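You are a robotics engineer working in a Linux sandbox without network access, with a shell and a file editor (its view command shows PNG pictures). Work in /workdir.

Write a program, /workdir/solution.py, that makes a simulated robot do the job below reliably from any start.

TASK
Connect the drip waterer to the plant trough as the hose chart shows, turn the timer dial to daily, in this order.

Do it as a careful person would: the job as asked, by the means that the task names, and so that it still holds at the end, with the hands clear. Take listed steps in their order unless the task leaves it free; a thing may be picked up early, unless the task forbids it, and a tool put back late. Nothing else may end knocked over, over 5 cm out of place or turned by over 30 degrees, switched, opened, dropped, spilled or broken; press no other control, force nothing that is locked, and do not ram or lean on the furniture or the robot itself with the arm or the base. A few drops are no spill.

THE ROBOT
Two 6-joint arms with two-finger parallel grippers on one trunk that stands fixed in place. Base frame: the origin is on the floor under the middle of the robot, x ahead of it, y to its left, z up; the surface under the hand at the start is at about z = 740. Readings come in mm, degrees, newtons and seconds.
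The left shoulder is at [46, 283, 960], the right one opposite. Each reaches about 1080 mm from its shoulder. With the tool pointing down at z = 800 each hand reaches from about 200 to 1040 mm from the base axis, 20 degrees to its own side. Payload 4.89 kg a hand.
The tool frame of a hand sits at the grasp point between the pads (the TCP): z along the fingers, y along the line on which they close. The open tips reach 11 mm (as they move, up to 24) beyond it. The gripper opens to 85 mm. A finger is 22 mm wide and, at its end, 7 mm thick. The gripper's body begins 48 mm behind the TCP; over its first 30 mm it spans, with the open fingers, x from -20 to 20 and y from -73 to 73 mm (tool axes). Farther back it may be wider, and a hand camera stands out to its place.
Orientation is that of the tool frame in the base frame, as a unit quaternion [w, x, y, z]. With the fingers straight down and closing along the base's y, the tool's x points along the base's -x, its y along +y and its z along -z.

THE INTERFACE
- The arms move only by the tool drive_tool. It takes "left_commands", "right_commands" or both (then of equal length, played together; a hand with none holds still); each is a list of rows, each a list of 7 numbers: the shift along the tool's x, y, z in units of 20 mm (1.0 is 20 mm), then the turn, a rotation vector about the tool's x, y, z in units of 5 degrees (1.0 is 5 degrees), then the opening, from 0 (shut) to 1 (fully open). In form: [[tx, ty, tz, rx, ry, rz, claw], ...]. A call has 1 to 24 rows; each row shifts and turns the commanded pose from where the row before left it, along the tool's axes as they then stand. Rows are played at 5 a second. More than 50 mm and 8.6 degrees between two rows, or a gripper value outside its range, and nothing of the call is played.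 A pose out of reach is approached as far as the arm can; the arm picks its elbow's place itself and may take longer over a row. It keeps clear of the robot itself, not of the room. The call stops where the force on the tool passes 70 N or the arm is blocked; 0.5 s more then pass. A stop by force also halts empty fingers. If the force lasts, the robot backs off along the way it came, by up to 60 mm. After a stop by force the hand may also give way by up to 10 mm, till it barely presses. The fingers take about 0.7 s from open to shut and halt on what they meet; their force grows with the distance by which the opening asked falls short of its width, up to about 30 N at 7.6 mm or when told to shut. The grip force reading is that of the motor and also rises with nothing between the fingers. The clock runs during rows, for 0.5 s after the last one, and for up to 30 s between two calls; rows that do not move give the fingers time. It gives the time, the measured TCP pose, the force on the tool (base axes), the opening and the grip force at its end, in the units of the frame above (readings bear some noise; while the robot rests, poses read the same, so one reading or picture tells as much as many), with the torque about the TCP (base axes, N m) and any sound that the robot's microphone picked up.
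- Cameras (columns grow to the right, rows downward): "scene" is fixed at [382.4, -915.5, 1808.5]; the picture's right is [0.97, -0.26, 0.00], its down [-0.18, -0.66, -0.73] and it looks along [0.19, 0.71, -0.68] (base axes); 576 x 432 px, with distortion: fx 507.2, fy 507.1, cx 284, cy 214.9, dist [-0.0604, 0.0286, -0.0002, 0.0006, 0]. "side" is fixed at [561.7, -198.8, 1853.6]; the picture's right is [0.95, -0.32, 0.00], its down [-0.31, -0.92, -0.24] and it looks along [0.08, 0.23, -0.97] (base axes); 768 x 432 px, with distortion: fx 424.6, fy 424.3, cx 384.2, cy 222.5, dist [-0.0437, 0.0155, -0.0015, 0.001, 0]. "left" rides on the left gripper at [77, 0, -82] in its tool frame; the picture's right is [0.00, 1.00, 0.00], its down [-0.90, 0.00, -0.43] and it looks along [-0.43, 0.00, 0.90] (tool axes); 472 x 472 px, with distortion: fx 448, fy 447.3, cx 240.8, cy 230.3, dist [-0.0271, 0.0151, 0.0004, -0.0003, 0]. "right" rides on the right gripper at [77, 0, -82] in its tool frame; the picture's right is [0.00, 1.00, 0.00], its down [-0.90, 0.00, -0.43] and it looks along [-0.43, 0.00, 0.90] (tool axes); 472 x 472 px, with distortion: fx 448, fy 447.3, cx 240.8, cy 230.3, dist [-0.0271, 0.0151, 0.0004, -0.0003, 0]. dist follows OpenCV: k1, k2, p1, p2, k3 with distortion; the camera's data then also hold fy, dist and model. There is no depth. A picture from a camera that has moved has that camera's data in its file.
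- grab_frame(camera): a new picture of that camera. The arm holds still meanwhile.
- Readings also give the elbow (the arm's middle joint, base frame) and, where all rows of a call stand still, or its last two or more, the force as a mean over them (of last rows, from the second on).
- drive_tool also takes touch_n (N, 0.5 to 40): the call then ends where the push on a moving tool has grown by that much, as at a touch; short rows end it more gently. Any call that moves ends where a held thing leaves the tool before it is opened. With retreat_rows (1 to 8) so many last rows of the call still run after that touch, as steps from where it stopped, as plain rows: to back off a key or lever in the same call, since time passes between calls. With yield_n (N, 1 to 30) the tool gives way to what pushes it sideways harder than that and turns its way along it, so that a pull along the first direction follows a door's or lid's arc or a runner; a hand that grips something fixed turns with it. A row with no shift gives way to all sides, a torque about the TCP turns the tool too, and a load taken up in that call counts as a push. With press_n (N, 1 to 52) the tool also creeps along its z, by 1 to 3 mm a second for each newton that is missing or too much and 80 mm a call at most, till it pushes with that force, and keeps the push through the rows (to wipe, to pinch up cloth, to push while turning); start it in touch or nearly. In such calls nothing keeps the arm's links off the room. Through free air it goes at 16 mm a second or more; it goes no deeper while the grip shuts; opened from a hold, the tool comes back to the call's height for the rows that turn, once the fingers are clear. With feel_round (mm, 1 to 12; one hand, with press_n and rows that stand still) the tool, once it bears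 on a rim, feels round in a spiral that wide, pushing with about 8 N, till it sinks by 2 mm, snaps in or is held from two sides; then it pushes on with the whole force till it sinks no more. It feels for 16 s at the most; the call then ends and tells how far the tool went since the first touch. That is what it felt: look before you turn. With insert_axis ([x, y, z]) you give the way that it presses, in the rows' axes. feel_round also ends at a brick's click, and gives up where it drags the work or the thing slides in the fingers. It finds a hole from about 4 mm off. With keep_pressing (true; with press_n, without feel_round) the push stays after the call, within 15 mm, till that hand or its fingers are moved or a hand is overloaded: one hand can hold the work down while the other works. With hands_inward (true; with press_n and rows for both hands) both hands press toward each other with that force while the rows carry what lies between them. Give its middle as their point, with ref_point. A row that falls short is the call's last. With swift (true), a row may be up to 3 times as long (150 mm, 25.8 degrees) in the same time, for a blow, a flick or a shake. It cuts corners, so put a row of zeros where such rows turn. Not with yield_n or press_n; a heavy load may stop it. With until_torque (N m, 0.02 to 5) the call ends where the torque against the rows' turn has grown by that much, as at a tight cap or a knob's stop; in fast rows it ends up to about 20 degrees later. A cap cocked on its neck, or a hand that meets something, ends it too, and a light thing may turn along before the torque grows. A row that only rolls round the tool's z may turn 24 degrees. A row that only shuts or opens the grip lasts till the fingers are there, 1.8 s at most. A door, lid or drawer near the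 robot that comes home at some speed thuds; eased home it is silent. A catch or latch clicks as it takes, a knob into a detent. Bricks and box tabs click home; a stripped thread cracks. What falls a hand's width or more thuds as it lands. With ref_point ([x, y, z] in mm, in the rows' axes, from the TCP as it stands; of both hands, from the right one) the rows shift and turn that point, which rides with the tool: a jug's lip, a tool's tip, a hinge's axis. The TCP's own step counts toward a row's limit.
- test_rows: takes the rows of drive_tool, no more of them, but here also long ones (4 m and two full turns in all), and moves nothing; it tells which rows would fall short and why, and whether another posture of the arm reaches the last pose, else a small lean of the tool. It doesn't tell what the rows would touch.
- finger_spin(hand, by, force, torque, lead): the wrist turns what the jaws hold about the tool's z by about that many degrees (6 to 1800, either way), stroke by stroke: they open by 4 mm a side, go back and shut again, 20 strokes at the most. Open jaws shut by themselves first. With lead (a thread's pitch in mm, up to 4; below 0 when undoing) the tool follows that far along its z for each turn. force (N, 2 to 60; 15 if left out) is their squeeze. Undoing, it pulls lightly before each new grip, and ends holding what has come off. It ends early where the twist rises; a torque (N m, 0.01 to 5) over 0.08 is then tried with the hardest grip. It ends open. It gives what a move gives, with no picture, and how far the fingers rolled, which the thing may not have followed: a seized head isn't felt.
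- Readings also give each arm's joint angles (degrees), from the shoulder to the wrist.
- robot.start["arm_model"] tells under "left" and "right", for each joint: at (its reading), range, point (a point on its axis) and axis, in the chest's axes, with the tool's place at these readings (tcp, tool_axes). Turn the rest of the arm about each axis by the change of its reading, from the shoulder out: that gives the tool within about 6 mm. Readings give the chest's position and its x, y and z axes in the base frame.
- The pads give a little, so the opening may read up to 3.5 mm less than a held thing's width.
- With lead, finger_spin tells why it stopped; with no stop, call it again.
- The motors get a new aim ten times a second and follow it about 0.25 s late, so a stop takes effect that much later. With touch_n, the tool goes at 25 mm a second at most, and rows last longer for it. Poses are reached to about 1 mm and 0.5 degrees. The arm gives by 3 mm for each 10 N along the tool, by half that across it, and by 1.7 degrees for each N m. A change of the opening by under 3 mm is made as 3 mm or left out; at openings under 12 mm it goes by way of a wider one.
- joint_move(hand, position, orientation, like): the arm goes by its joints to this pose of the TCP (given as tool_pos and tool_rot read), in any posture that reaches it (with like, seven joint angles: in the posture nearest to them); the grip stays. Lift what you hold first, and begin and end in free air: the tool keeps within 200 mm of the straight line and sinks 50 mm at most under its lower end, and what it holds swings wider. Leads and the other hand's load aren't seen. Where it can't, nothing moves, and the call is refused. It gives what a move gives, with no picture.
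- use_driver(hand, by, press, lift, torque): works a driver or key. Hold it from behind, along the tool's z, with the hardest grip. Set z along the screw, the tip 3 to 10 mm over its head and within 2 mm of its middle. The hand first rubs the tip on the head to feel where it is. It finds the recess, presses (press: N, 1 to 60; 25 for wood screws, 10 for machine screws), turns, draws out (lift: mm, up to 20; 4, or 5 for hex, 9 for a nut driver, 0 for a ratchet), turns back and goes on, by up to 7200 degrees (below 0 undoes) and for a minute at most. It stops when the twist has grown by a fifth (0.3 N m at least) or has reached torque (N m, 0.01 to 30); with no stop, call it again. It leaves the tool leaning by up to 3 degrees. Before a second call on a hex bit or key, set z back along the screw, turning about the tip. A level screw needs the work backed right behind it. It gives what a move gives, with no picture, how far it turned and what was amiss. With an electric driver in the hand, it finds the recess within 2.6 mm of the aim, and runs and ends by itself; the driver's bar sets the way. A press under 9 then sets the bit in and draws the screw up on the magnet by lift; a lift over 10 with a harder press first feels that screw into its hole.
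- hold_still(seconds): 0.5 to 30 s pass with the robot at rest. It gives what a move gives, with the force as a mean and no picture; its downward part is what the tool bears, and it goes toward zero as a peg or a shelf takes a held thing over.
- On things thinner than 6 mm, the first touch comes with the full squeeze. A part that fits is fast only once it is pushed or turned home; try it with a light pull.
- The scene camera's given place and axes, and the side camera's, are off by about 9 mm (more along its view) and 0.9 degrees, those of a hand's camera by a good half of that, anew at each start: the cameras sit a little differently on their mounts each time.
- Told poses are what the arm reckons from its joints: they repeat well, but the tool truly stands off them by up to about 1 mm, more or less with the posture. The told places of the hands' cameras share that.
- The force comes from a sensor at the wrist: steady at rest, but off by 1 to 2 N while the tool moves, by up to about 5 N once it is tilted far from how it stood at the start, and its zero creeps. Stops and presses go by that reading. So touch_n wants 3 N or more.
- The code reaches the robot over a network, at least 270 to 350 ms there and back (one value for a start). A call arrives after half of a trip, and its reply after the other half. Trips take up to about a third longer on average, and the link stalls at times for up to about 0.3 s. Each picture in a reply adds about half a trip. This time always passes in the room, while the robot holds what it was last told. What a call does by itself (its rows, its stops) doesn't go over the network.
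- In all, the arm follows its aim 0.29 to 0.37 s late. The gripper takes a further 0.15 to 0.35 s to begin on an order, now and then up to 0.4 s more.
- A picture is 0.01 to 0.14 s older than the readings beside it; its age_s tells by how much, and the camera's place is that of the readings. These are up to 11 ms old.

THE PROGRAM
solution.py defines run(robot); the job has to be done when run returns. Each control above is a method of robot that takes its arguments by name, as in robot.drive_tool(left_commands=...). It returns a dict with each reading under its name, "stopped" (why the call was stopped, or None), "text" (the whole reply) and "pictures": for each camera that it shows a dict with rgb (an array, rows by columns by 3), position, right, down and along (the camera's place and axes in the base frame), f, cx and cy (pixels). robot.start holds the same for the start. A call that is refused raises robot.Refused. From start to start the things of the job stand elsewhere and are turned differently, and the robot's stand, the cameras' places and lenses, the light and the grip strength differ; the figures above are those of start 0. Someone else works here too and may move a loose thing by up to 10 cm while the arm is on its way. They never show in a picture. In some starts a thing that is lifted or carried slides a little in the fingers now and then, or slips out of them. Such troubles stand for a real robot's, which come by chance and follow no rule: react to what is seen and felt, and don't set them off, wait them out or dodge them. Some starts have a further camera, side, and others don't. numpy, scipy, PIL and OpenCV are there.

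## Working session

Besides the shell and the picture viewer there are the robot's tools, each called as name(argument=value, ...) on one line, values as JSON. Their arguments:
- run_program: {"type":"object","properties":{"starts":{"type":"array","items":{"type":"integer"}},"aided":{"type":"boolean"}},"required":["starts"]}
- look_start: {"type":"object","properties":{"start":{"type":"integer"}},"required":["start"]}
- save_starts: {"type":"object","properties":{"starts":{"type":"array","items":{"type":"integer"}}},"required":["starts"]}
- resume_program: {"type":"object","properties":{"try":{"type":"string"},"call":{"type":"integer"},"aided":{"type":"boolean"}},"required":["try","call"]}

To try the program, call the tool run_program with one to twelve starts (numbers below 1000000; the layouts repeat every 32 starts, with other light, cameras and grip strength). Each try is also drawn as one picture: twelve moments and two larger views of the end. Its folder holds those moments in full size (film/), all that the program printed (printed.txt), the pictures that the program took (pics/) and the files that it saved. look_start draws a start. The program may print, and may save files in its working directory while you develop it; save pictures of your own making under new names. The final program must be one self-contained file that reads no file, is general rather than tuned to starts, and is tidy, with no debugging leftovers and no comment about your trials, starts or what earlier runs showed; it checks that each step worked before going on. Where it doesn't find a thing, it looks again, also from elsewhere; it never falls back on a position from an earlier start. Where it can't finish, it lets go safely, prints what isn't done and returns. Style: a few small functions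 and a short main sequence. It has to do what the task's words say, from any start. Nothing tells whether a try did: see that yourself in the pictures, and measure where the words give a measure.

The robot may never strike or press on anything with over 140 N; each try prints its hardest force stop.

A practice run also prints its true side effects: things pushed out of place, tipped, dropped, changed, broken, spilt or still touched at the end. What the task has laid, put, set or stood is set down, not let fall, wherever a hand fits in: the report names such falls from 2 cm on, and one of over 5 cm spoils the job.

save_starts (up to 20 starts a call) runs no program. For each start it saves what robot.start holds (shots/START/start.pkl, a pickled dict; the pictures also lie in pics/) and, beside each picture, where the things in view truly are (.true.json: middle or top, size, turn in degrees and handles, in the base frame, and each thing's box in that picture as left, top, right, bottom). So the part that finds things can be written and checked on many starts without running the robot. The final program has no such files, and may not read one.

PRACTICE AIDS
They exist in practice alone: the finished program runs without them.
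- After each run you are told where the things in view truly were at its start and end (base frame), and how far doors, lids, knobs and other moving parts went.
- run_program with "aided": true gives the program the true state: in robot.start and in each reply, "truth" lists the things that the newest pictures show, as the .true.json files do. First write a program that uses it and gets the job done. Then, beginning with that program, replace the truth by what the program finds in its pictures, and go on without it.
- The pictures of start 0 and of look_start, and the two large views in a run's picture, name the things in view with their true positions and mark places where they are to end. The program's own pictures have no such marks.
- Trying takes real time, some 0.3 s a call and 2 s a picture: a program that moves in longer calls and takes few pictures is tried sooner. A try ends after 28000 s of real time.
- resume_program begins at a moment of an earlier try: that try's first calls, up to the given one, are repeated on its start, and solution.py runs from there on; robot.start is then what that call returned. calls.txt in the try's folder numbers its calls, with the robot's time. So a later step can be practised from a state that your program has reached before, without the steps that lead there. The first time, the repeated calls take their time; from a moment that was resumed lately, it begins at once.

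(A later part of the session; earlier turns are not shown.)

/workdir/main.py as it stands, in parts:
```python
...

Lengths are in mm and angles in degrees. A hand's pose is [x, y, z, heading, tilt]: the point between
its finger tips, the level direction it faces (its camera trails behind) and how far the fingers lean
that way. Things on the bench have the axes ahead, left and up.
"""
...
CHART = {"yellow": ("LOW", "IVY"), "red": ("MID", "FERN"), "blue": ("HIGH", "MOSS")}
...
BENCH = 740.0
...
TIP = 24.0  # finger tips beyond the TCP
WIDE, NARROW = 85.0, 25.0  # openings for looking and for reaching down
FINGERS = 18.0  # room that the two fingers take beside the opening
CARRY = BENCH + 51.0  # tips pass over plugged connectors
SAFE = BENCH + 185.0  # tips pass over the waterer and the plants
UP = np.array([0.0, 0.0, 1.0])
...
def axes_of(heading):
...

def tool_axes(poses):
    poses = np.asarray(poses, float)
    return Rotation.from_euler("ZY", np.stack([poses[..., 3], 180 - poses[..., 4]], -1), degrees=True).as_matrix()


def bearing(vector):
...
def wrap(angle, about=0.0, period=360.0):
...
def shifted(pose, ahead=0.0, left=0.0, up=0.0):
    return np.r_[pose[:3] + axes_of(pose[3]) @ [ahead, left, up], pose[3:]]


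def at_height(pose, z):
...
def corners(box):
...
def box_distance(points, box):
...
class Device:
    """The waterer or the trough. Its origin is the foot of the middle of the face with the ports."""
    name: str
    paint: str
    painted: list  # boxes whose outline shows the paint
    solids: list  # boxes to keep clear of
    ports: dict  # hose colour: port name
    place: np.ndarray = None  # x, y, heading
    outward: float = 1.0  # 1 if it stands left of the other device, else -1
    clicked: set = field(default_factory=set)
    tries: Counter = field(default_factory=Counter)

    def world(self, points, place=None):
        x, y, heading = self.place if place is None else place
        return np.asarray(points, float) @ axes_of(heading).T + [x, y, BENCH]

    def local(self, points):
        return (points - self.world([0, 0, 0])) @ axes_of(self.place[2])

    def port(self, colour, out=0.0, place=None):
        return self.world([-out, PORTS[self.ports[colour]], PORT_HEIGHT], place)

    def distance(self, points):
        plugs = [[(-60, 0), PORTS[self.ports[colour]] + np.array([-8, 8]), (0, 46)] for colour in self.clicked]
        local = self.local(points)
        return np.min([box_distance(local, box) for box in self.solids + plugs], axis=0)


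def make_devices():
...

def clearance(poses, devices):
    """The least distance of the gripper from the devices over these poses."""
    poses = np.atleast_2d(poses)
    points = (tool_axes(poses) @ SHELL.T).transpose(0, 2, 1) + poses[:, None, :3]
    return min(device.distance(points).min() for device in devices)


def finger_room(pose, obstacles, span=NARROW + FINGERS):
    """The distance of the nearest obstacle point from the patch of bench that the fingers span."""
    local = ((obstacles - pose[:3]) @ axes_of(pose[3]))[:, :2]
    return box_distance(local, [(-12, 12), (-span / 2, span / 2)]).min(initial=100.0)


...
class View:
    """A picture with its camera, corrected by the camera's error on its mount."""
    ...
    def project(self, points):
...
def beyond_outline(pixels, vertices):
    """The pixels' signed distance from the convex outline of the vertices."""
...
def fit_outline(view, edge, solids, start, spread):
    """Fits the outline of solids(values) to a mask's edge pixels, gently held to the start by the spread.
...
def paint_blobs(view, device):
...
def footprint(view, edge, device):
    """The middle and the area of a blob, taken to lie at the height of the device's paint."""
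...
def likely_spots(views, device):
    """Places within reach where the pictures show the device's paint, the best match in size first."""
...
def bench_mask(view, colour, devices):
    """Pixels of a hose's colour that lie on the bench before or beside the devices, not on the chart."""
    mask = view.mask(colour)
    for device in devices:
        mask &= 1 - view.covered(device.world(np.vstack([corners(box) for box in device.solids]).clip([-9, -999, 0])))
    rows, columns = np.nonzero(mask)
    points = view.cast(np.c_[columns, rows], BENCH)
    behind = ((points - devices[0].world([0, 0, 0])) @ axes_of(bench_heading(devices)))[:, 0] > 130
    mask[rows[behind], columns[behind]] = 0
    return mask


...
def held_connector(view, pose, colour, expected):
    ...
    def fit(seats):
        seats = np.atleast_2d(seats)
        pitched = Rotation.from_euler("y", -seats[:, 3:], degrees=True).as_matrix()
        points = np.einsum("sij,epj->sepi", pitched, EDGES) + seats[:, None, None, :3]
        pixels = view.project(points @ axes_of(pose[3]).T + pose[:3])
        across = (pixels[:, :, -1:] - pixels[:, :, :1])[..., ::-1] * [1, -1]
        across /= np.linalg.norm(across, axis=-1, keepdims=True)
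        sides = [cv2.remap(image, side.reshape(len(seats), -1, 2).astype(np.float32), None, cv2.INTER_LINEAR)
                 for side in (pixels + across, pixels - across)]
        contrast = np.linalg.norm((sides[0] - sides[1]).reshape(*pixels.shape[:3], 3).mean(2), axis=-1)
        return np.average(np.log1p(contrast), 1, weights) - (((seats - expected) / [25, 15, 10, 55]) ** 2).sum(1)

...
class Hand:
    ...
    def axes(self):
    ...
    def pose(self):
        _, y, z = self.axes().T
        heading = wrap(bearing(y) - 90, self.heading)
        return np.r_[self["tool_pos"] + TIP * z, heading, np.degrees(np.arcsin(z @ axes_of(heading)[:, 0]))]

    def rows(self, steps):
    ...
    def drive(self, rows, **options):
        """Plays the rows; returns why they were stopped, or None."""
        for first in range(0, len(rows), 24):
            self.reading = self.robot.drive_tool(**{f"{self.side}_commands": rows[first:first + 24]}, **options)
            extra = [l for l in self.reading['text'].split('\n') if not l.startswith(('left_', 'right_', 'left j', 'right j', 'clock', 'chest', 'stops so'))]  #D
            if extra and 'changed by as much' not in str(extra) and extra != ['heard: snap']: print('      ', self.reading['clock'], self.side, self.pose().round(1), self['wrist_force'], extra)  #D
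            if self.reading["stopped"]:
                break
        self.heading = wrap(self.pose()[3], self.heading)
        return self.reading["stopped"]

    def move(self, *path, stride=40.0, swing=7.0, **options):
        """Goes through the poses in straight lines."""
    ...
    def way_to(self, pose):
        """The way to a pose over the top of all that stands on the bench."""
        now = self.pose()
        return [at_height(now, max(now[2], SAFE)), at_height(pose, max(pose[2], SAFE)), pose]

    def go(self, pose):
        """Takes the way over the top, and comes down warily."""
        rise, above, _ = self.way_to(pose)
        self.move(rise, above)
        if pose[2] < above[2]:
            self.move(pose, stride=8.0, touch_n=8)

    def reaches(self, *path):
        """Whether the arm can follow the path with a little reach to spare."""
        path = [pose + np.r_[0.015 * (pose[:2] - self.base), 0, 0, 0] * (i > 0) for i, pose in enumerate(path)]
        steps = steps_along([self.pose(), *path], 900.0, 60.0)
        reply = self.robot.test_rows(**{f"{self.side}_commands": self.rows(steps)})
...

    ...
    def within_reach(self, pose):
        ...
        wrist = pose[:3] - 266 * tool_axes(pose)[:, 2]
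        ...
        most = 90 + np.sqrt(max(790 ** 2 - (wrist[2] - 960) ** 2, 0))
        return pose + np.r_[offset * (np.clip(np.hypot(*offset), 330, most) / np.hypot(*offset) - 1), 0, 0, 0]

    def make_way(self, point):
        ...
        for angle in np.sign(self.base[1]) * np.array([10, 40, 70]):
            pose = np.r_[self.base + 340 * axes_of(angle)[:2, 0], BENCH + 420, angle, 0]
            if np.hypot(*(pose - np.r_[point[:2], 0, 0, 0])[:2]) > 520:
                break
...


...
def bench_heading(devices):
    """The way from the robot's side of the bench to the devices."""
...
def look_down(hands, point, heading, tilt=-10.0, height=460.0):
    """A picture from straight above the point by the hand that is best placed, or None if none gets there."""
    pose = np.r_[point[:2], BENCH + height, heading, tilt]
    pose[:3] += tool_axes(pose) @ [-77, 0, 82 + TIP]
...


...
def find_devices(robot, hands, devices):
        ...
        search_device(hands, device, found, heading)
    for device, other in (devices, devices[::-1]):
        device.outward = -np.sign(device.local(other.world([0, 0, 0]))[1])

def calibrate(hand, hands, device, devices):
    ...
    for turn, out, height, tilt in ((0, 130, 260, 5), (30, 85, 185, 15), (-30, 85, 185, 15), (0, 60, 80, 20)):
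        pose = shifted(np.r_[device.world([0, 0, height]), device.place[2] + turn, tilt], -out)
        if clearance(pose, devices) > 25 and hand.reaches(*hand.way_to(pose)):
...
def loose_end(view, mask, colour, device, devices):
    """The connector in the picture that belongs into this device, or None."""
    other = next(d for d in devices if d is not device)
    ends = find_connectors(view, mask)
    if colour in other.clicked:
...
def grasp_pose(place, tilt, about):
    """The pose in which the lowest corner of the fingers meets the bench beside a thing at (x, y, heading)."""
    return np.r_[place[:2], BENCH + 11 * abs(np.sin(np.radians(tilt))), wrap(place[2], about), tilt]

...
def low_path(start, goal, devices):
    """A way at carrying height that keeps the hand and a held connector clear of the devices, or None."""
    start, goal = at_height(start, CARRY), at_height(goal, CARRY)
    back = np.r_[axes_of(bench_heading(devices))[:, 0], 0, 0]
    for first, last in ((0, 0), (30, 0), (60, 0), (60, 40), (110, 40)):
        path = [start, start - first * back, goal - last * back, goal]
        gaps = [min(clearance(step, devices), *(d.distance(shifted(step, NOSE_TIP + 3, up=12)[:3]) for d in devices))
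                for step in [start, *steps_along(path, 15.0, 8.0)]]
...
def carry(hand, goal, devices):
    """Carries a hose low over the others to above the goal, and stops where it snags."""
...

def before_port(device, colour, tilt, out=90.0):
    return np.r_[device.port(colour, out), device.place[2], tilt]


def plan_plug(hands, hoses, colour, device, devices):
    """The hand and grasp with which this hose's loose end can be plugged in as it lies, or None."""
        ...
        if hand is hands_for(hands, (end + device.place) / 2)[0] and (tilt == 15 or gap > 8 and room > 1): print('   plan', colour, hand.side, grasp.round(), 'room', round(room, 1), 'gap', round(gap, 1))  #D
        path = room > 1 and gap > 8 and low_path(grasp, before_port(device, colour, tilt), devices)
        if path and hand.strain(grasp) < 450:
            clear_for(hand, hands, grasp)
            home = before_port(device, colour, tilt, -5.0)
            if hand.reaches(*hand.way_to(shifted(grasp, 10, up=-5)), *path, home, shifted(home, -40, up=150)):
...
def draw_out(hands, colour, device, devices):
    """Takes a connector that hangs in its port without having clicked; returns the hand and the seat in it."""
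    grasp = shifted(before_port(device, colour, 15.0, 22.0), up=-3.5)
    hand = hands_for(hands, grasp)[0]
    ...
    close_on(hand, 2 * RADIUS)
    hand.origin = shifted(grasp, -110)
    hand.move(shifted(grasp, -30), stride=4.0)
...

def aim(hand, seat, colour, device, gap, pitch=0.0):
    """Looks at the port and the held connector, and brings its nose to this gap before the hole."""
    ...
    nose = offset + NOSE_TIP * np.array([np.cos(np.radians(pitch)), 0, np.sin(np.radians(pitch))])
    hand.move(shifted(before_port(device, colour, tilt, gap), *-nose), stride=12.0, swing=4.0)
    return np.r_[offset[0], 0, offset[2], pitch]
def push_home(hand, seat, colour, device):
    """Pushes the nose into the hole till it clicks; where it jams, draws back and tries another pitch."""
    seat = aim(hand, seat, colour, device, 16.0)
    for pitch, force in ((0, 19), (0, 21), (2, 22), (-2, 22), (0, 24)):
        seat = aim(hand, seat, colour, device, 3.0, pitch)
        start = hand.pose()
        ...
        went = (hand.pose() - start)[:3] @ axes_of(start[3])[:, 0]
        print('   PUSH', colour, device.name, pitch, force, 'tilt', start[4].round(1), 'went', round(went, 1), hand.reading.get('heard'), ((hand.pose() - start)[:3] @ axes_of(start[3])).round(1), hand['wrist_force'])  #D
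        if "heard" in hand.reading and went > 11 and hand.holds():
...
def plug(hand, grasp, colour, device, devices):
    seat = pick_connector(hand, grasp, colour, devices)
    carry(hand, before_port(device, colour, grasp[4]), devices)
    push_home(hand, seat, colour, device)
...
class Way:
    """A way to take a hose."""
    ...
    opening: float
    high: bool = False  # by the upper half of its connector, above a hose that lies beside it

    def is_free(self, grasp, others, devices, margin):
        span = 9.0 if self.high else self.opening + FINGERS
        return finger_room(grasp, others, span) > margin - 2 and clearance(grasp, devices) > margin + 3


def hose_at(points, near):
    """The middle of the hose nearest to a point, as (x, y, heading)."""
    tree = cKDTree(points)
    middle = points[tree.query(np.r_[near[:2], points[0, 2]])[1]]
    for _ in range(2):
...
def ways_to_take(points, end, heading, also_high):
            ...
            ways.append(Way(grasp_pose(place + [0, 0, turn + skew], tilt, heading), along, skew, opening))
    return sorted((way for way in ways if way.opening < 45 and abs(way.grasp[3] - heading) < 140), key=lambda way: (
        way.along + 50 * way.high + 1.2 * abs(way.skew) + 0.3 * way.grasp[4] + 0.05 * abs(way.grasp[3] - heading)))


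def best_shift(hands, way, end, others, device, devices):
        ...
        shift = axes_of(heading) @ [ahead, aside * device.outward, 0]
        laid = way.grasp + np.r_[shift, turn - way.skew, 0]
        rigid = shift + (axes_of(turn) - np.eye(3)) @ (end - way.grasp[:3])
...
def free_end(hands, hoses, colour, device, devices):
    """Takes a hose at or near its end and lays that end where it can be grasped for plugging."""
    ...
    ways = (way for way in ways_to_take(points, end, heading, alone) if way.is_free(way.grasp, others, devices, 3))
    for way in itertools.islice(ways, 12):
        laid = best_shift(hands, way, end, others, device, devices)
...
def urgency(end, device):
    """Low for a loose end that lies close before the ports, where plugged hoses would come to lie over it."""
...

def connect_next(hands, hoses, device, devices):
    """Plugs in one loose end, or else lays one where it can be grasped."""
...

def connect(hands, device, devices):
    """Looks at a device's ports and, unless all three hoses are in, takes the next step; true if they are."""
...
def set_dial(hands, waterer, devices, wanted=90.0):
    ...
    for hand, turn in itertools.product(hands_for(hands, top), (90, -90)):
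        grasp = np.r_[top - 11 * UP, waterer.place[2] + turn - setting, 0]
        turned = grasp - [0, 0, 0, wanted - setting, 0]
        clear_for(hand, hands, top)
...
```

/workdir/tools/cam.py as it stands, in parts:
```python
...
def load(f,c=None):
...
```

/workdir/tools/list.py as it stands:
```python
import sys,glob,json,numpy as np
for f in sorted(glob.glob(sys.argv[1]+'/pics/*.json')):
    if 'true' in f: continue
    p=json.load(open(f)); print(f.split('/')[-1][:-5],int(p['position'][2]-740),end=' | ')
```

```bash
cd /workdir && cat > tools/layouts2.py <<'EOF'
"""device places of all layouts from the scene picture"""
import sys,pickle; sys.path[:0]=['.']
import numpy as np
from main import *
out={}
for s in range(32):
    d=pickle.load(open(f'shots/{s}/start.pkl','rb')); v=View(d['pictures']['scene']); devs=make_devices()
    sp=[likely_spots([v],x) for x in devs]
    if not all(sp): print(s,'missing'); continue
    a,b=sp[0][0],sp[1][0]; hd=wrap(bearing(a-b)+90,bearing(a+b),180.)
    q=[]
    for x,spot in zip(devs,(a,b)):
        e=min(paint_blobs(v,x),key=lambda e:np.hypot(*(footprint(v,e,x)[0]-spot))); e=e[beyond_outline(e,e)>-1.0]
        shape=np.vstack([corners(bx) for bx in x.painted]); best=None
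        for h in hd+np.array([-40,-20,0,20,40]):
            p,ag=fit_outline(v,e,lambda p:[x.world(shape+p[3]*UP,p[:3])],np.r_[spot-55*axes_of(h)[:2,0],h,0],np.array([30,30,30,3.]))
            err=np.abs(beyond_outline(e,v.project(x.world(shape+p[3]*UP,p[:3])))+.5).mean()
            if best is None or err<best[0]: best=(err,p[:3])
        x.place=best[1]; q.append(round(best[0],1))
    out[s]=[x.place for x in devs]
    w,t=devs
    print(s,w.place.round(),t.place.round(),'rel',round(w.place[2]-t.place[2]),q,'HIGH in trough',t.local(w.port('blue',46))[:2].round(),'FERN in waterer',w.local(t.port('red',46))[:2].round())
pickle.dump(out,open('tools/places.pkl','wb'))
EOF
python3 tools/layouts2.py
```

```text
0 [656. 147.   1.] [ 646. -136.    4.] rel -3 [np.float64(0.7), np.float64(0.4)] HIGH in trough [-19. 222.] FERN in waterer [ -67. -190.]
1 [574. 245.  62.] [760.  28.  48.] rel 14 [np.float64(0.4), np.float64(0.4)] HIGH in trough [  6. 212.] FERN in waterer [-125. -163.]
2 [ 520. -251.   10.] [ 519. -527.    2.] rel 8 [np.float64(0.5), np.float64(0.4)] HIGH in trough [-24. 208.] FERN in waterer [ -83. -171.]
3 [ 474. -168.   15.] [ 493. -453.    9.] rel 6 [np.float64(1.5), np.float64(1.2)] HIGH in trough [-11. 218.] FERN in waterer [ -94. -181.]
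4 [ 576. -246.    4.] [ 582. -519.   -6.] rel 11 [np.float64(1.2), np.float64(0.6)] HIGH in trough [-70. 201.] FERN in waterer [ -42. -171.]
5 [612. 298.  47.] [824. 123.  51.] rel -4 [np.float64(0.4), np.float64(0.4)] HIGH in trough [-47. 216.] FERN in waterer [ -37. -182.]
6 [658. 132.  67.] [865. -41.  37.] rel 30 [np.float64(0.5), np.float64(0.3)] HIGH in trough [-71. 185.] FERN in waterer [ -70. -152.]
7 [673. 326.  39.] [902. 136.  42.] rel -3 [np.float64(0.2), np.float64(0.6)] HIGH in trough [-94. 234.] FERN in waterer [   8. -198.]
8 [ 594. -225.   29.] [ 529. -497.    5.] rel 25 [np.float64(0.3), np.float64(0.3)] HIGH in trough [ 71. 190.] FERN in waterer [-192.  -99.]
9 [665. 157.  49.] [839. -90.  36.] rel 13 [np.float64(0.7), np.float64(0.3)] HIGH in trough [-27. 231.] FERN in waterer [ -97. -190.]
10 [699. 234.  -0.] [649. -58.  -5.] rel 5 [np.float64(0.3), np.float64(0.4)] HIGH in trough [-16. 230.] FERN in waterer [ -88. -194.]
11 [616. 187.  43.] [808. -21.  30.] rel 13 [np.float64(0.3), np.float64(0.4)] HIGH in trough [-92. 205.] FERN in waterer [ -27. -180.]
12 [ 502. -210.    5.] [ 511. -510.    3.] rel 3 [np.float64(0.6), np.float64(0.5)] HIGH in trough [-38. 236.] FERN in waterer [ -60. -202.]
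13 [ 500. -357.   -6.] [ 522. -643.   -4.] rel -1 [np.float64(0.7), np.float64(0.4)] HIGH in trough [-91. 223.] FERN in waterer [   2. -189.]
14 [611. 120.  44.] [805. -84.  40.] rel 4 [np.float64(1.1), np.float64(0.7)] HIGH in trough [-57. 216.] FERN in waterer [ -43. -184.]
15 [665. 136.  53.] [870. -37.  28.] rel 25 [np.float64(0.8), np.float64(0.4)] HIGH in trough [-114.  174.] FERN in waterer [ -18. -163.]
16 [661.  84.  17.] [ 668. -145.   -6.] rel 23 [np.float64(1.4), np.float64(0.5)] HIGH in trough [-48. 152.] FERN in waterer [ -67. -115.]
17 [672. 182.  48.] [891.  -4.  39.] rel 10 [np.float64(0.7), np.float64(0.3)] HIGH in trough [-90. 213.] FERN in waterer [ -23. -185.]
18 [620. 217.  47.] [806.  -2.  49.] rel -3 [np.float64(0.8), np.float64(0.4)] HIGH in trough [ -4. 224.] FERN in waterer [ -82. -193.]
19 [629. 166.  -2.] [ 607. -102.   -1.] rel -1 [np.float64(0.7), np.float64(0.3)] HIGH in trough [-30. 206.] FERN in waterer [ -61. -173.]
20 [602. 261.  55.] [796.  84.  45.] rel 10 [np.float64(0.9), np.float64(0.4)] HIGH in trough [-47. 193.] FERN in waterer [ -62. -158.]
21 [599. 168.  65.] [811.  -9.  42.] rel 24 [np.float64(0.7), np.float64(0.4)] HIGH in trough [-58. 198.] FERN in waterer [ -77. -161.]
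22 [607. 170.  68.] [795. -28.  32.] rel 36 [np.float64(0.5), np.float64(0.3)] HIGH in trough [-56. 190.] FERN in waterer [ -94. -145.]
23 [668. 170.  50.] [897.  14.  44.] rel 5 [np.float64(0.7), np.float64(0.4)] HIGH in trough [-94. 206.] FERN in waterer [  -8. -177.]
24 [608. 167.  44.] [845.  -3.  41.] rel 3 [np.float64(0.6), np.float64(0.3)] HIGH in trough [-110.  220.] FERN in waterer [  11. -190.]
25 [ 564. -236.    5.] [ 513. -508.   -2.] rel 7 [np.float64(0.7), np.float64(0.4)] HIGH in trough [  4. 206.] FERN in waterer [-109. -166.]
26 [ 463. -297.    1.] [ 505. -555.   -8.] rel 9 [np.float64(0.9), np.float64(0.5)] HIGH in trough [-112.  181.] FERN in waterer [   6. -157.]
27 [609. 154.  61.] [810. -68.  43.] rel 18 [np.float64(0.3), np.float64(0.3)] HIGH in trough [-22. 226.] FERN in waterer [-110. -178.]
28 [613. 159.  62.] [775. -70.  36.] rel 27 [np.float64(0.3), np.float64(0.3)] HIGH in trough [-12. 205.] FERN in waterer [-126. -145.]
29 [ 537. -163.   30.] [ 476. -431.   -4.] rel 35 [np.float64(0.3), np.float64(0.5)] HIGH in trough [ 39. 195.] FERN in waterer [-173.  -96.]
30 [634. 187.  56.] [840.   4.  45.] rel 11 [np.float64(0.7), np.float64(0.3)] HIGH in trough [-49. 205.] FERN in waterer [ -65. -170.]
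31 [554. 221.  49.] [790.  77.  45.] rel 5 [np.float64(0.7), np.float64(0.4)] HIGH in trough [-106.  203.] FERN in waterer [   6. -175.]
```

```bash
cd /workdir && python3 tools/list.py runs/014_start12 | head -50; sed -n 1,200p runs/014_start12/calls.txt | cut -c1-110 | sed -n 100,135p
```

```text
000_left 509 | 000_right 496 | 000_scene 895 | 000_side 1124 | 005_left 459 | 010_right 458 | 017_left 264 | 020_left 267 | 026_left 153 | 031_right 356 | 035_right 264 | 038_right 265 | 044_right 151 | 049_left 455 | 056_left 128 | 072_left 459 | 077_left 144 | 084_left 133 | 087_left 117 | 095_left 459 | 100_left 460 | 107_right 144 | 114_right 133 | 116_right 115 | 126_left 458 | 130_left 459 | 135_left 145 | 143_left 133 | 145_left 117 | 154_left 460 | 159_right 458 | 164_right 458 | 169_right 458 | 175_right 458 | 180_right 458 | 185_right 457 | 191_right 458 | 195_right 142 | 204_right 133 | 206_right 114 | 213_right 458 | 219_right 458 | 224_right 458 | 229_right 458 | 234_right 459 | 240_right 458 | 245_right 458 | 250_right 458 | 255_right 458 | 261_right 457 | 266_right 459 | 271_right 458 | 276_right 458 | 281_right 458 | 287_right 458 | 292_right 458 | 297_right 458 | 100 236.9 s drive_tool
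101 237.3 s test_rows
102 241.1 s drive_tool
103 241.6 s grab_frame
104 242.3 s test_rows
105 244.7 s drive_tool
106 250.7 s drive_tool
107 251.1 s grab_frame
108 253.0 s drive_tool
109 256.1 s drive_tool
110 257.4 s drive_tool
111 259.3 s drive_tool
112 266.3 s drive_tool
113 272.6 s drive_tool
114 272.9 s grab_frame
115 275.9 s drive_tool
116 276.3 s grab_frame
117 278.8 s drive_tool
118 283.4 s drive_tool
119 285.7 s drive_tool
120 287.5 s drive_tool
121 289.8 s drive_tool
122 290.2 s test_rows
123 293.0 s drive_tool
124 293.4 s grab_frame
125 298.3 s drive_tool
126 298.6 s test_rows
127 302.1 s drive_tool
128 302.5 s grab_frame
129 304.3 s drive_tool
130 305.6 s drive_tool
131 306.0 s test_rows
132 307.5 s drive_tool
133 307.9 s grab_frame
134 309.8 s drive_tool
135 311.0 s drive_tool
```

```bash
cd /workdir && python3 tools/mont.py view/a.png 2 1.5 runs/014_start12/pics/159_right.png runs/014_start12/pics/213_right.png runs/014_start12/pics/000_scene.png runs/014_start12/pics/154_left.png
```

```text
(no output)
```

View /workdir/view/a.png

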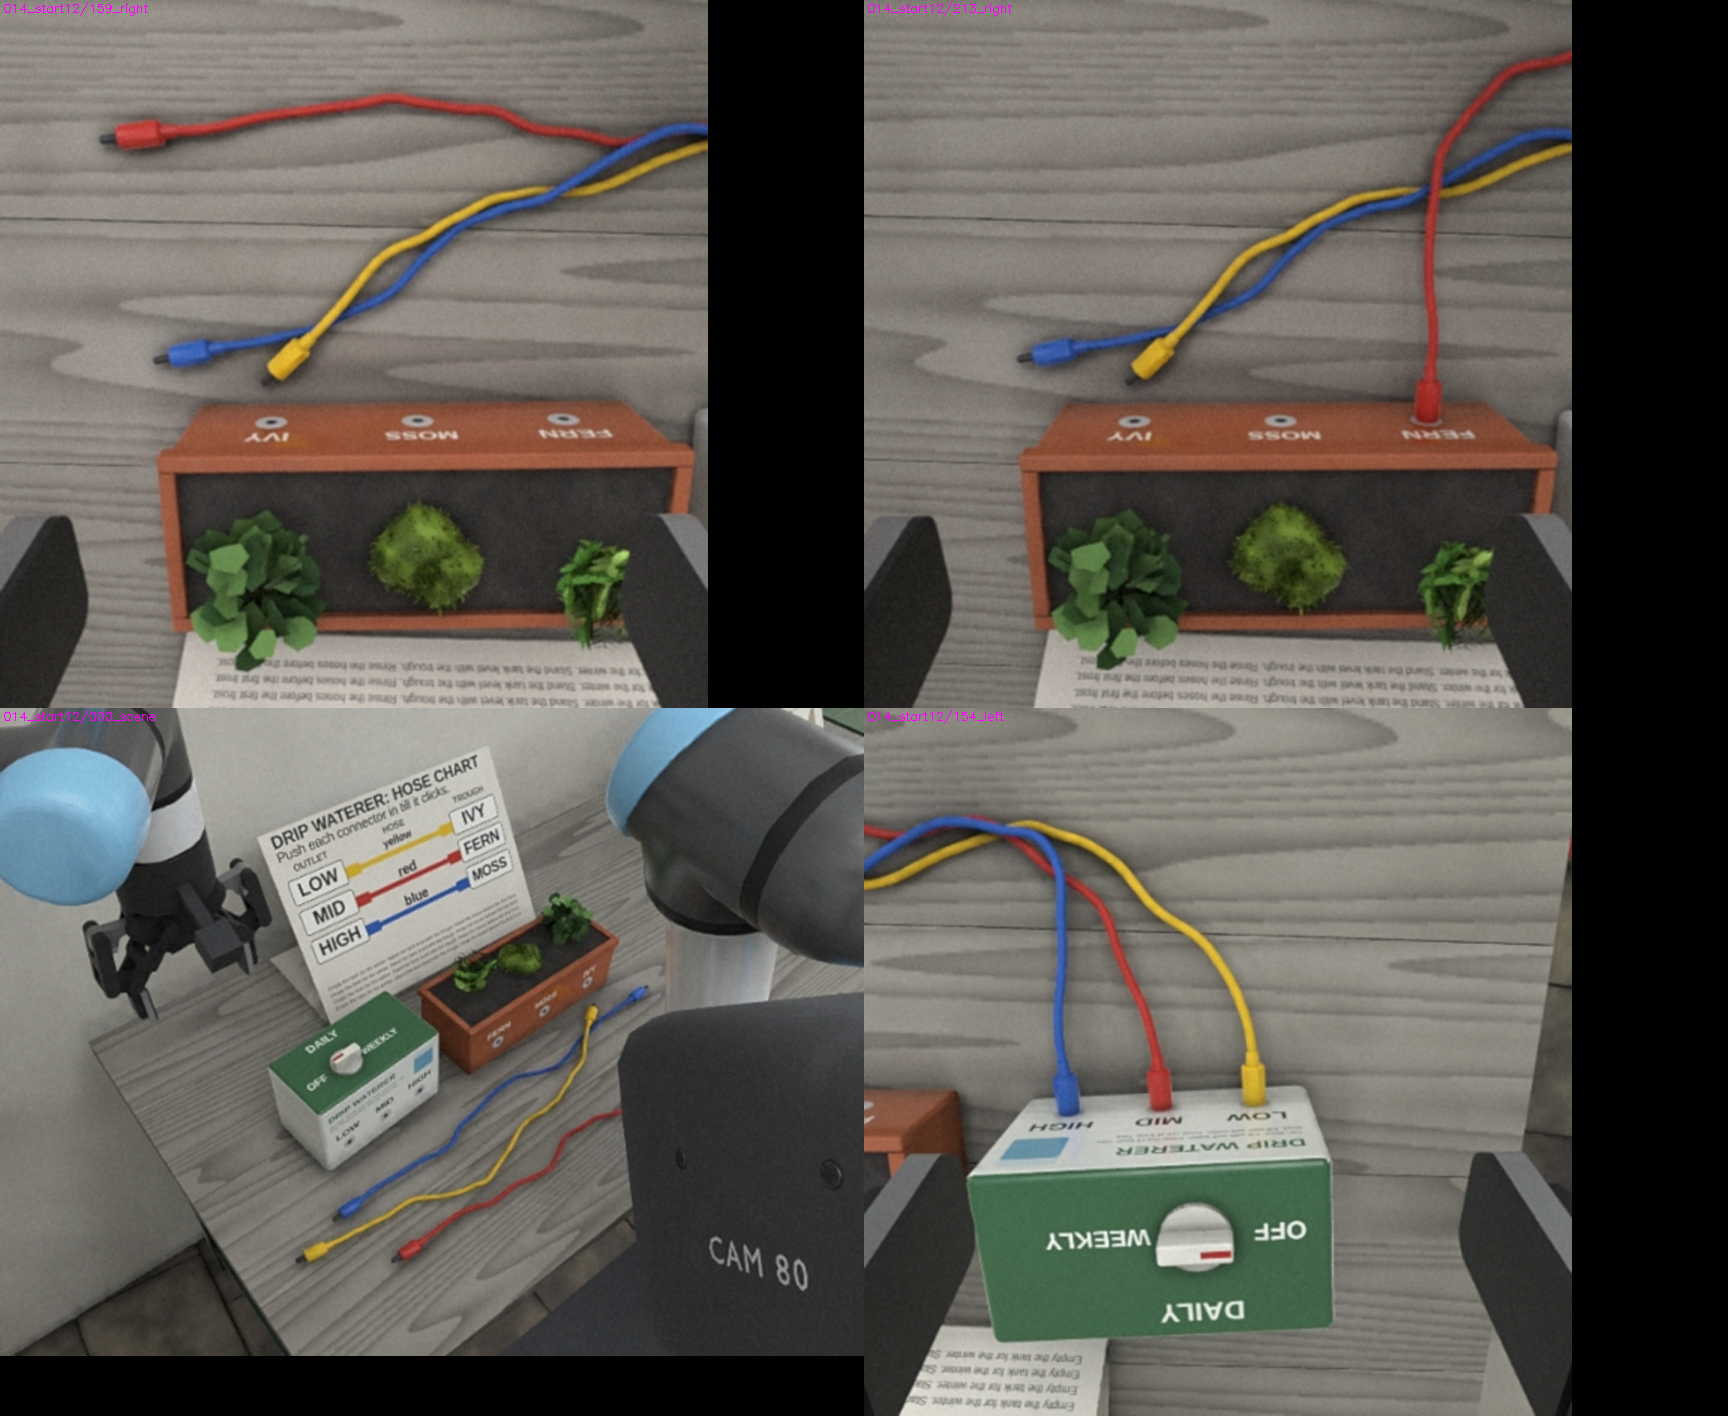

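```bash
cd /workdir && cp main.py tools/main_v3.py && python3 - <<'EOF'
import re
s=open('main.py').read()
def rep(a,b,n=1):
    global s
    assert s.count(a)==n,(a,s.count(a))
    s=s.replace(a,b)
rep('''Lengths are in mm and angles in degrees. A hand's pose is [x, y, z, heading, tilt]: the point between
its finger tips, the level direction it faces (its camera trails behind) and how far the fingers lean
that way. Things on the bench have the axes ahead, left and up.''','''Lengths are in mm and angles in degrees. A hand's pose is [x, y, z, heading, tilt, roll]: the point between
its finger tips, the level direction it faces (its camera trails behind), how far the fingers point that
way and how far the hand leans to its right. Hands and things on the bench have the axes ahead, left and up.''')
rep('''def tool_axes(poses):
    poses = np.asarray(poses, float)
    return Rotation.from_euler("ZY", np.stack([poses[..., 3], 180 - poses[..., 4]], -1), degrees=True).as_matrix()
''','''def pose_at(point, heading, tilt=0.0, roll=0.0):
    return np.r_[point, heading, tilt, roll]


def hand_axes(pose):
    return Rotation.from_euler("ZX", pose[[3, 5]], degrees=True).as_matrix()


def tool_axes(poses):
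    return Rotation.from_euler("ZXY", poses[..., [3, 5, 4]] * [1, 1, -1] + [0, 0, 180], degrees=True).as_matrix()
''')
rep('''    return np.r_[pose[:3] + axes_of(pose[3]) @ [ahead, left, up], pose[3:]]
''','''    return np.r_[pose[:3] + hand_axes(pose) @ [ahead, left, up], pose[3:]]


def displaced(pose, shift, turn=0.0):
    """The pose, moved over the bench and turned about the upright."""
    return pose + np.r_[shift[:2], 0, turn, 0, 0]
''')
rep('''def finger_room(pose, obstacles, span=NARROW + FINGERS):
    """The distance of the nearest obstacle point from the patch of bench that the fingers span."""
    local = ((obstacles - pose[:3]) @ axes_of(pose[3]))[:, :2]
    return box_distance(local, [(-12, 12), (-span / 2, span / 2)]).min(initial=100.0)
''','''def finger_room(pose, obstacles, span=NARROW + FINGERS, gap=0.0):
    """The distance of the nearest obstacle point from the patch of bench that the fingers span, less a gap."""
    local = np.abs((obstacles - pose[:3]) @ axes_of(pose[3]))[:, :2]
    return box_distance(local, [(-12, 12), ((gap or -span) / 2, span / 2)]).min(initial=100.0)
''')
rep("pixels = view.project(points @ axes_of(pose[3]).T + pose[:3])","pixels = view.project(points @ hand_axes(pose).T + pose[:3])")
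rep('''        _, y, z = self.axes().T
        heading = wrap(bearing(y) - 90, self.heading)
        return np.r_[self["tool_pos"] + TIP * z, heading, np.degrees(np.arcsin(z @ axes_of(heading)[:, 0]))]
''','''        heading, roll, pitch = Rotation.from_matrix(self.axes()).as_euler("ZXY", degrees=True)
        return pose_at(self["tool_pos"] + TIP * self.axes()[:, 2], wrap(heading, self.heading), wrap(180 - pitch), roll)
''')
rep('''        """The way to a pose over the top of all that stands on the bench."""
        now = self.pose()
        return [at_height(now, max(now[2], SAFE)), at_height(pose, max(pose[2], SAFE)), pose]
''','''        """The way to a pose over the top of all that stands on the bench, and round the arm's own base."""
        rise, above = (at_height(end, max(end[2], SAFE)) for end in (self.pose(), pose))
        between = np.linspace(rise, above, 2 + min(int(np.hypot(*(above - rise)[:2]) / 100), 4))[1:-1]
        return [rise, *map(self.within_reach, between), above, pose]
''')
rep('''        rise, above, _ = self.way_to(pose)
        self.move(rise, above)
        if pose[2] < above[2]:
''','''        self.move(*self.way_to(pose)[:-1])
        if pose[2] < SAFE:
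''')
rep("path = [pose + np.r_[0.015 * (pose[:2] - self.base), 0, 0, 0] * (i > 0) for i, pose in enumerate(path)]",
    "path = [path[0], *(displaced(pose, 0.015 * (pose[:2] - self.base)) for pose in path[1:])]")
rep("return pose + np.r_[offset * (np.clip(np.hypot(*offset), 330, most) / np.hypot(*offset) - 1), 0, 0, 0]",
    "return displaced(pose, offset * (np.clip(np.hypot(*offset), 330, most) / np.hypot(*offset) - 1))")
rep('''            pose = np.r_[self.base + 340 * axes_of(angle)[:2, 0], BENCH + 420, angle, 0]
            if np.hypot(*(pose - np.r_[point[:2], 0, 0, 0])[:2]) > 520:''','''            pose = shifted(pose_at([*self.base, BENCH + 420], angle), 340)
            if np.hypot(*(pose[:2] - point[:2])) > 520:''')
rep("pose = np.r_[point[:2], BENCH + height, heading, tilt]","pose = pose_at([*point[:2], BENCH + height], heading, tilt)")
rep("pose = shifted(np.r_[device.world([0, 0, height]), device.place[2] + turn, tilt], -out)","pose = shifted(pose_at(device.world([0, 0, height]), device.place[2] + turn, tilt), -out)")
rep("return np.r_[place[:2], BENCH + 11 * abs(np.sin(np.radians(tilt))), wrap(place[2], about), tilt]",
    "return pose_at([*place[:2], BENCH + 11 * abs(np.sin(np.radians(tilt)))], wrap(place[2], about), tilt)")
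rep('''    start, goal = at_height(start, CARRY), at_height(goal, CARRY)
    back = np.r_[axes_of(bench_heading(devices))[:, 0], 0, 0]
    for first, last in ((0, 0), (30, 0), (60, 0), (60, 40), (110, 40)):
        path = [start, start - first * back, goal - last * back, goal]
''','''    start, goal = (at_height(end, CARRY + 0.25 * abs(end[5])) for end in (start, goal))
    bench = axes_of(bench_heading(devices))[:2, :2]
    for last, first in itertools.product(((0, 0), (-40, 0), (-30, 35), (-30, -35), (-70, 50), (-70, -50)), (0, 30, 60, 110)):
        path = [start, displaced(start, bench @ [-first, 0]), displaced(goal, bench @ last), goal]
''')
rep('''def before_port(device, colour, tilt, out=90.0):
    return np.r_[device.port(colour, out), device.place[2], tilt]
''','''def before_port(device, colour, out, tilt, roll):
    return pose_at(device.port(colour, out), device.place[2], tilt, roll)


def approach(device, colour, devices, tilt=15.0):
    """The pose from which to aim at a port, leaning away from the other device where that stands in the way."""
    for roll, out in itertools.product((0, 20, 30, 42), (90, 58)):
        pose = before_port(device, colour, out, tilt, -roll * device.outward)
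        if clearance(np.linspace(pose, shifted(pose, out - 15), 6), [other_than(device, devices)]) > 12:
            break
    return pose
''')
rep('''def clearance(poses, devices):''','''def other_than(device, devices):
    return next(other for other in devices if other is not device)


def clearance(poses, devices):''')
rep('''    other = next(d for d in devices if d is not device)
''','''    other = other_than(device, devices)
''')
rep('''    for device, other in (devices, devices[::-1]):
        device.outward = -np.sign(device.local(other.world([0, 0, 0]))[1])''','''    for device in devices:
        device.outward = -np.sign(device.local(other_than(device, devices).world([0, 0, 0]))[1])''')
rep("path = room > 1 and gap > 8 and low_path(grasp, before_port(device, colour, tilt), devices)","path = room > 1 and gap > 8 and low_path(grasp, approach(device, colour, devices, tilt), devices)")
rep("home = before_port(device, colour, tilt, -5.0)","home = before_port(device, colour, -5.0, *path[-1][4:])")
rep("grasp = shifted(before_port(device, colour, 15.0, 22.0), up=-3.5)","grasp = shifted(before_port(device, colour, 22.0, *approach(device, colour, devices)[4:]), up=-3.5)")
rep("hand.origin = shifted(grasp, -110)","hand.origin = before_port(device, colour, 130.0, grasp[4], 0.0)")
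rep('''def aim(hand, seat, colour, device, gap, pitch=0.0):''','''def aim(hand, seat, colour, device, roll, gap, pitch=0.0):''')
rep("hand.move(shifted(before_port(device, colour, tilt, gap), *-nose), stride=12.0, swing=4.0)","hand.move(shifted(before_port(device, colour, gap, tilt, roll), *-nose), stride=12.0, swing=4.0)")
rep("    seat = aim(hand, seat, colour, device, 16.0)\n","    roll = hand.pose()[5]\n    seat = aim(hand, seat, colour, device, roll, 16.0)\n")
rep("seat = aim(hand, seat, colour, device, 3.0, pitch)","seat = aim(hand, seat, colour, device, roll, 3.0, pitch)")
rep("'tilt', start[4].round(1), 'went'","'tilt', start[4:].round(1), 'went'")
rep("carry(hand, before_port(device, colour, grasp[4]), devices)","carry(hand, approach(device, colour, devices, grasp[4]), devices)")
rep('''    high: bool = False  # by the upper half of its connector, above a hose that lies beside it

    def is_free(self, grasp, others, devices, margin):
        span = 9.0 if self.high else self.opening + FINGERS
        return finger_room(grasp, others, span) > margin - 2 and clearance(grasp, devices) > margin + 3
''','''    high: bool = False  # by the upper half of its connector, above a hose that lies beside it
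    bundled: bool = False  # together with a hose that lies beside it

    def is_free(self, grasp, others, devices, margin):
        room = finger_room(grasp, others, 9.0 if self.high else self.opening + FINGERS, self.opening * self.bundled)
        return room > margin - 2 and clearance(grasp, devices) > margin + 3

    def cost(self, heading):
        return (self.along + 50 * self.high + 220 * self.bundled + 1.2 * abs(self.skew) + 0.3 * self.grasp[4]
                + 0.05 * abs(self.grasp[3] - heading))
''')
rep('''    return sorted((way for way in ways if way.opening < 45 and abs(way.grasp[3] - heading) < 140), key=lambda way: (
        way.along + 50 * way.high + 1.2 * abs(way.skew) + 0.3 * way.grasp[4] + 0.05 * abs(way.grasp[3] - heading)))
''','''        ways += [Way(grasp_pose(place + [0, 0, turn], 0, heading), along, 0, 42.0, bundled=True)
                 for turn in (0, 180) if along]
    ways = [way for way in ways if way.opening < 45 and abs(way.grasp[3] - heading) < 140]
    return sorted(ways, key=lambda way: way.cost(heading))
''')
rep("laid = way.grasp + np.r_[shift, turn - way.skew, 0]","laid = displaced(way.grasp, shift, turn - way.skew)")
rep("for way in itertools.islice(ways, 12):","skipped = 2 * (device.misses[colour] - 1)\n    for way in itertools.islice(ways, skipped, skipped + 12):")
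rep("grasp = np.r_[top - 11 * UP, waterer.place[2] + turn - setting, 0]","grasp = pose_at(top - 11 * UP, waterer.place[2] + turn - setting)")
rep("turned = grasp - [0, 0, 0, wanted - setting, 0]","turned = displaced(grasp, np.zeros(2), setting - wanted)")
rep('''    tries: Counter = field(default_factory=Counter)
''','''    tries: Counter = field(default_factory=Counter)  # per hose colour
    misses: Counter = field(default_factory=Counter)  # failed tries in a row
''')
old=s[s.index('def connect_next('):s.index('def connect(hands')]
rep(old,'''def next_step(hands, hoses, device, devices):
    """The hose to work on next, and the plan for plugging it in if there is one."""
    cramped = [colour for colour in CHART if abs(approach(device, colour, devices)[5]) > 25]
    waiting = sorted(set(CHART) - device.clicked, key=lambda colour: (
        urgency(hoses[colour].end, device) + 30 * device.tries[colour] - 500 * (colour in cramped)))
    for colour in waiting:
        plan = device.misses[colour] % 4 < 2 and plan_plug(hands, hoses, colour, device, devices)
        if plan:
            return colour, plan
        if (colour in cramped or urgency(hoses[colour].end, device) < 55) and device.tries[colour] < 3:
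            break
    return waiting[0], None


def connect_next(hands, hoses, device, devices):
    """Plugs in one loose end, or else lays one where it can be grasped."""
    for colour in set(CHART) - device.clicked:
        if hoses[colour].in_port:
            return push_home(*draw_out(hands, colour, device, devices), colour, device)
    colour, plan = next_step(hands, hoses, device, devices)
    device.tries[colour] += 1
    device.misses[colour] += 1
    if plan:
        plug(*plan, colour, device, devices)
    else:
        free_end(hands, hoses, colour, device, devices)
    device.misses[colour] = 0


''')
open('main.py','w').write(s)
EOF
grep -n "np.r_\[" main.py | cut -c1-170
cat > /tmp/sq2.py <<'EOF'
import sys,pickle; sys.path[:0]=['.']
from main import *
P=pickle.load(open('tools/places.pkl','rb'))
for s,(a,b) in P.items():
    devs=w,t=make_devices(); w.place,t.place=a,b; t.outward=-1
    line=''
    for d in devs:
        for c in CHART:
            p=approach(d,c,devs); out=np.hypot(*(p[:3]-d.port(c))[:2])
            if p[5] or out<80:
                g=grasp_pose(np.r_[d.world([-130,0,0])[:2],d.place[2]+70*d.outward],15,d.place[2])
                path=low_path(g,p,devs)
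                line+=f" {d.ports[c]} roll {p[5]:.0f} out {out:.0f} clr {clearance(np.linspace(p,shifted(p,out-15),6),[other_than(d,devs)]):.0f} path {None if path is None else (np.hypot(*(path[1]-path[0])[:2]).round(),np.hypot(*(path[3]-path[2])[:2]).round())};"
    print(s,line.replace('np.float64',''))
EOF
python3 /tmp/sq2.py
```

```text
47:    return np.r_[point, heading, tilt, roll]
67:    return np.r_[pose[:3] + hand_axes(pose) @ [ahead, left, up], pose[3:]]
72:    return pose + np.r_[shift[:2], 0, turn, 0, 0]
76:    return np.r_[pose[:2], z, pose[3:]]
276:        return np.r_[np.sign(error) * scale * np.sqrt(np.log1p((error / scale) ** 2)) / 2, change]
322:    for start in [device.place] + [np.r_[middle - 55 * axes_of(h)[:2, 0], h] for h in headings]:
323:        place, agree = fit_outline(view, edge, lambda p: [device.world(shape + p[3] * UP, p[:3])], np.r_[start, 0],
397:        start = np.r_[middle[:2], bearing(middle - tail.mean(0))]
416:    weights = np.r_[[0.5] * 3, [1.5] * 3, np.ones(len(EDGES) - 6)]  # the port's hole can pass for the nose
457:    print('   dial', (np.r_[middle, top[2]] - top) @ axes_of(pointing), sides, wrap(waterer.place[2] + 90 - pointing))  #D
620:        device.place = np.r_[spot - 55 * ahead, heading]
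665:        return np.r_[np.ravel(errors) / 0.5, values[:3] / [4, 4, 8], values[3:6] / 0.4]
667:    fit = least_squares(residuals, np.r_[np.zeros(6), device.place], loss="soft_l1", f_scale=2.0)
898:    return np.r_[offset[0], 0, offset[2], pitch]
949:    middle = points[tree.query(np.r_[near[:2], points[0, 2]])[1]]
953:    return np.r_[middle[:2], bearing(np.linalg.svd(piece - middle, full_matrices=False)[2][0])]
987:        moved = end + np.r_[(follows * rigid + (1 - follows) * (shift @ tangent) * tangent)[:2], follows * turn]
1004:    seen = np.r_[place[:2], way.grasp[2:]]
1055:    local = device.local(np.r_[end[:2], BENCH])[:2]
0 
1  HIGH roll -20 out 90 clr 21 path ((0.0), (0.0));
2  HIGH roll -20 out 90 clr 25 path ((0.0), (0.0));
3  HIGH roll -20 out 90 clr 32 path ((0.0), (0.0));
4 
5 
6 
7 
8  MID roll 0 out 58 clr 12 path ((110.0), (0.0)); HIGH roll -42 out 58 clr 7 path ((30.0), (0.0));
9 
10 
11 
12 
13 
14 
15  FERN roll 20 out 90 clr 30 path ((0.0), (0.0));
16  HIGH roll -42 out 58 clr -0 path ((0.0), (0.0));
17 
18  HIGH roll -20 out 90 clr 37 path ((0.0), (0.0));
19  HIGH roll -20 out 90 clr 22 path ((0.0), (0.0));
20  HIGH roll -20 out 90 clr 16 path ((0.0), (0.0));
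21  HIGH roll -20 out 90 clr 33 path ((0.0), (0.0));
22  HIGH roll -20 out 90 clr 30 path ((0.0), (0.0));
23  FERN roll 20 out 90 clr 42 path ((0.0), (0.0));
24 
25  HIGH roll -20 out 90 clr 18 path ((0.0), (0.0));
26  FERN roll 20 out 90 clr 21 path ((0.0), (0.0));
27 
28  HIGH roll -20 out 90 clr 17 path ((0.0), (0.0));
29  HIGH roll -42 out 58 clr 10 path ((30.0), (0.0));
30  HIGH roll -20 out 90 clr 29 path ((0.0), (0.0));
31  FERN roll 20 out 90 clr 39 path ((0.0), (0.0));
```

```bash
cd /workdir && python3 - <<'EOF'
s=open('main.py').read()
def rep(a,b,n=1):
    global s
    assert s.count(a)==n,(a,s.count(a))
    s=s.replace(a,b)
rep('''    for roll, out in itertools.product((0, 20, 30, 42), (90, 58)):
        pose = before_port(device, colour, out, tilt, -roll * device.outward)
        if clearance(np.linspace(pose, shifted(pose, out - 15), 6), [other_than(device, devices)]) > 12:
            break
    return pose
''','''    for roll, (out, up) in itertools.product((0, 20, 30, 42), ((90, 13), (58, 0))):
        home = before_port(device, colour, 15.0, tilt, -roll * device.outward)
        pose = shifted(home, 15 - out, up=up)
        if clearance(np.linspace(pose, home, 6), [other_than(device, devices)]) > 12:
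            break
    return pose
''')
rep('''    carry(hand, approach(device, colour, devices, grasp[4]), devices)
''','''    goal = approach(device, colour, devices, grasp[4])
    carry(hand, goal, devices)
    hand.move(goal, stride=5.0, touch_n=9)
''')
rep('''            if extra and 'changed by as much' not in str(extra) and extra != ['heard: snap']: print''','''            if extra and ('changed by as much' not in str(extra) or 5 < options.get('touch_n', 0) < 12) and extra != ['heard: snap']: print''')
rep("self.pose().round(1), self['wrist_force'], extra)","self.pose().round(1), self['wrist_force'], str(extra)[:150])")
open('main.py','w').write(s)
EOF
python3 /tmp/sq2.py | grep roll | head -5; cp main.py solution.py
```

```text
1  HIGH roll -20 out 90 clr 27 path ((0.0), (0.0));
2  HIGH roll -20 out 90 clr 30 path ((0.0), (0.0));
3  HIGH roll -20 out 90 clr 38 path ((0.0), (0.0));
8  MID roll 0 out 58 clr 12 path ((110.0), (0.0)); HIGH roll -42 out 58 clr 7 path ((30.0), (0.0));
15  FERN roll 20 out 90 clr 34 path ((0.0), (0.0));
```

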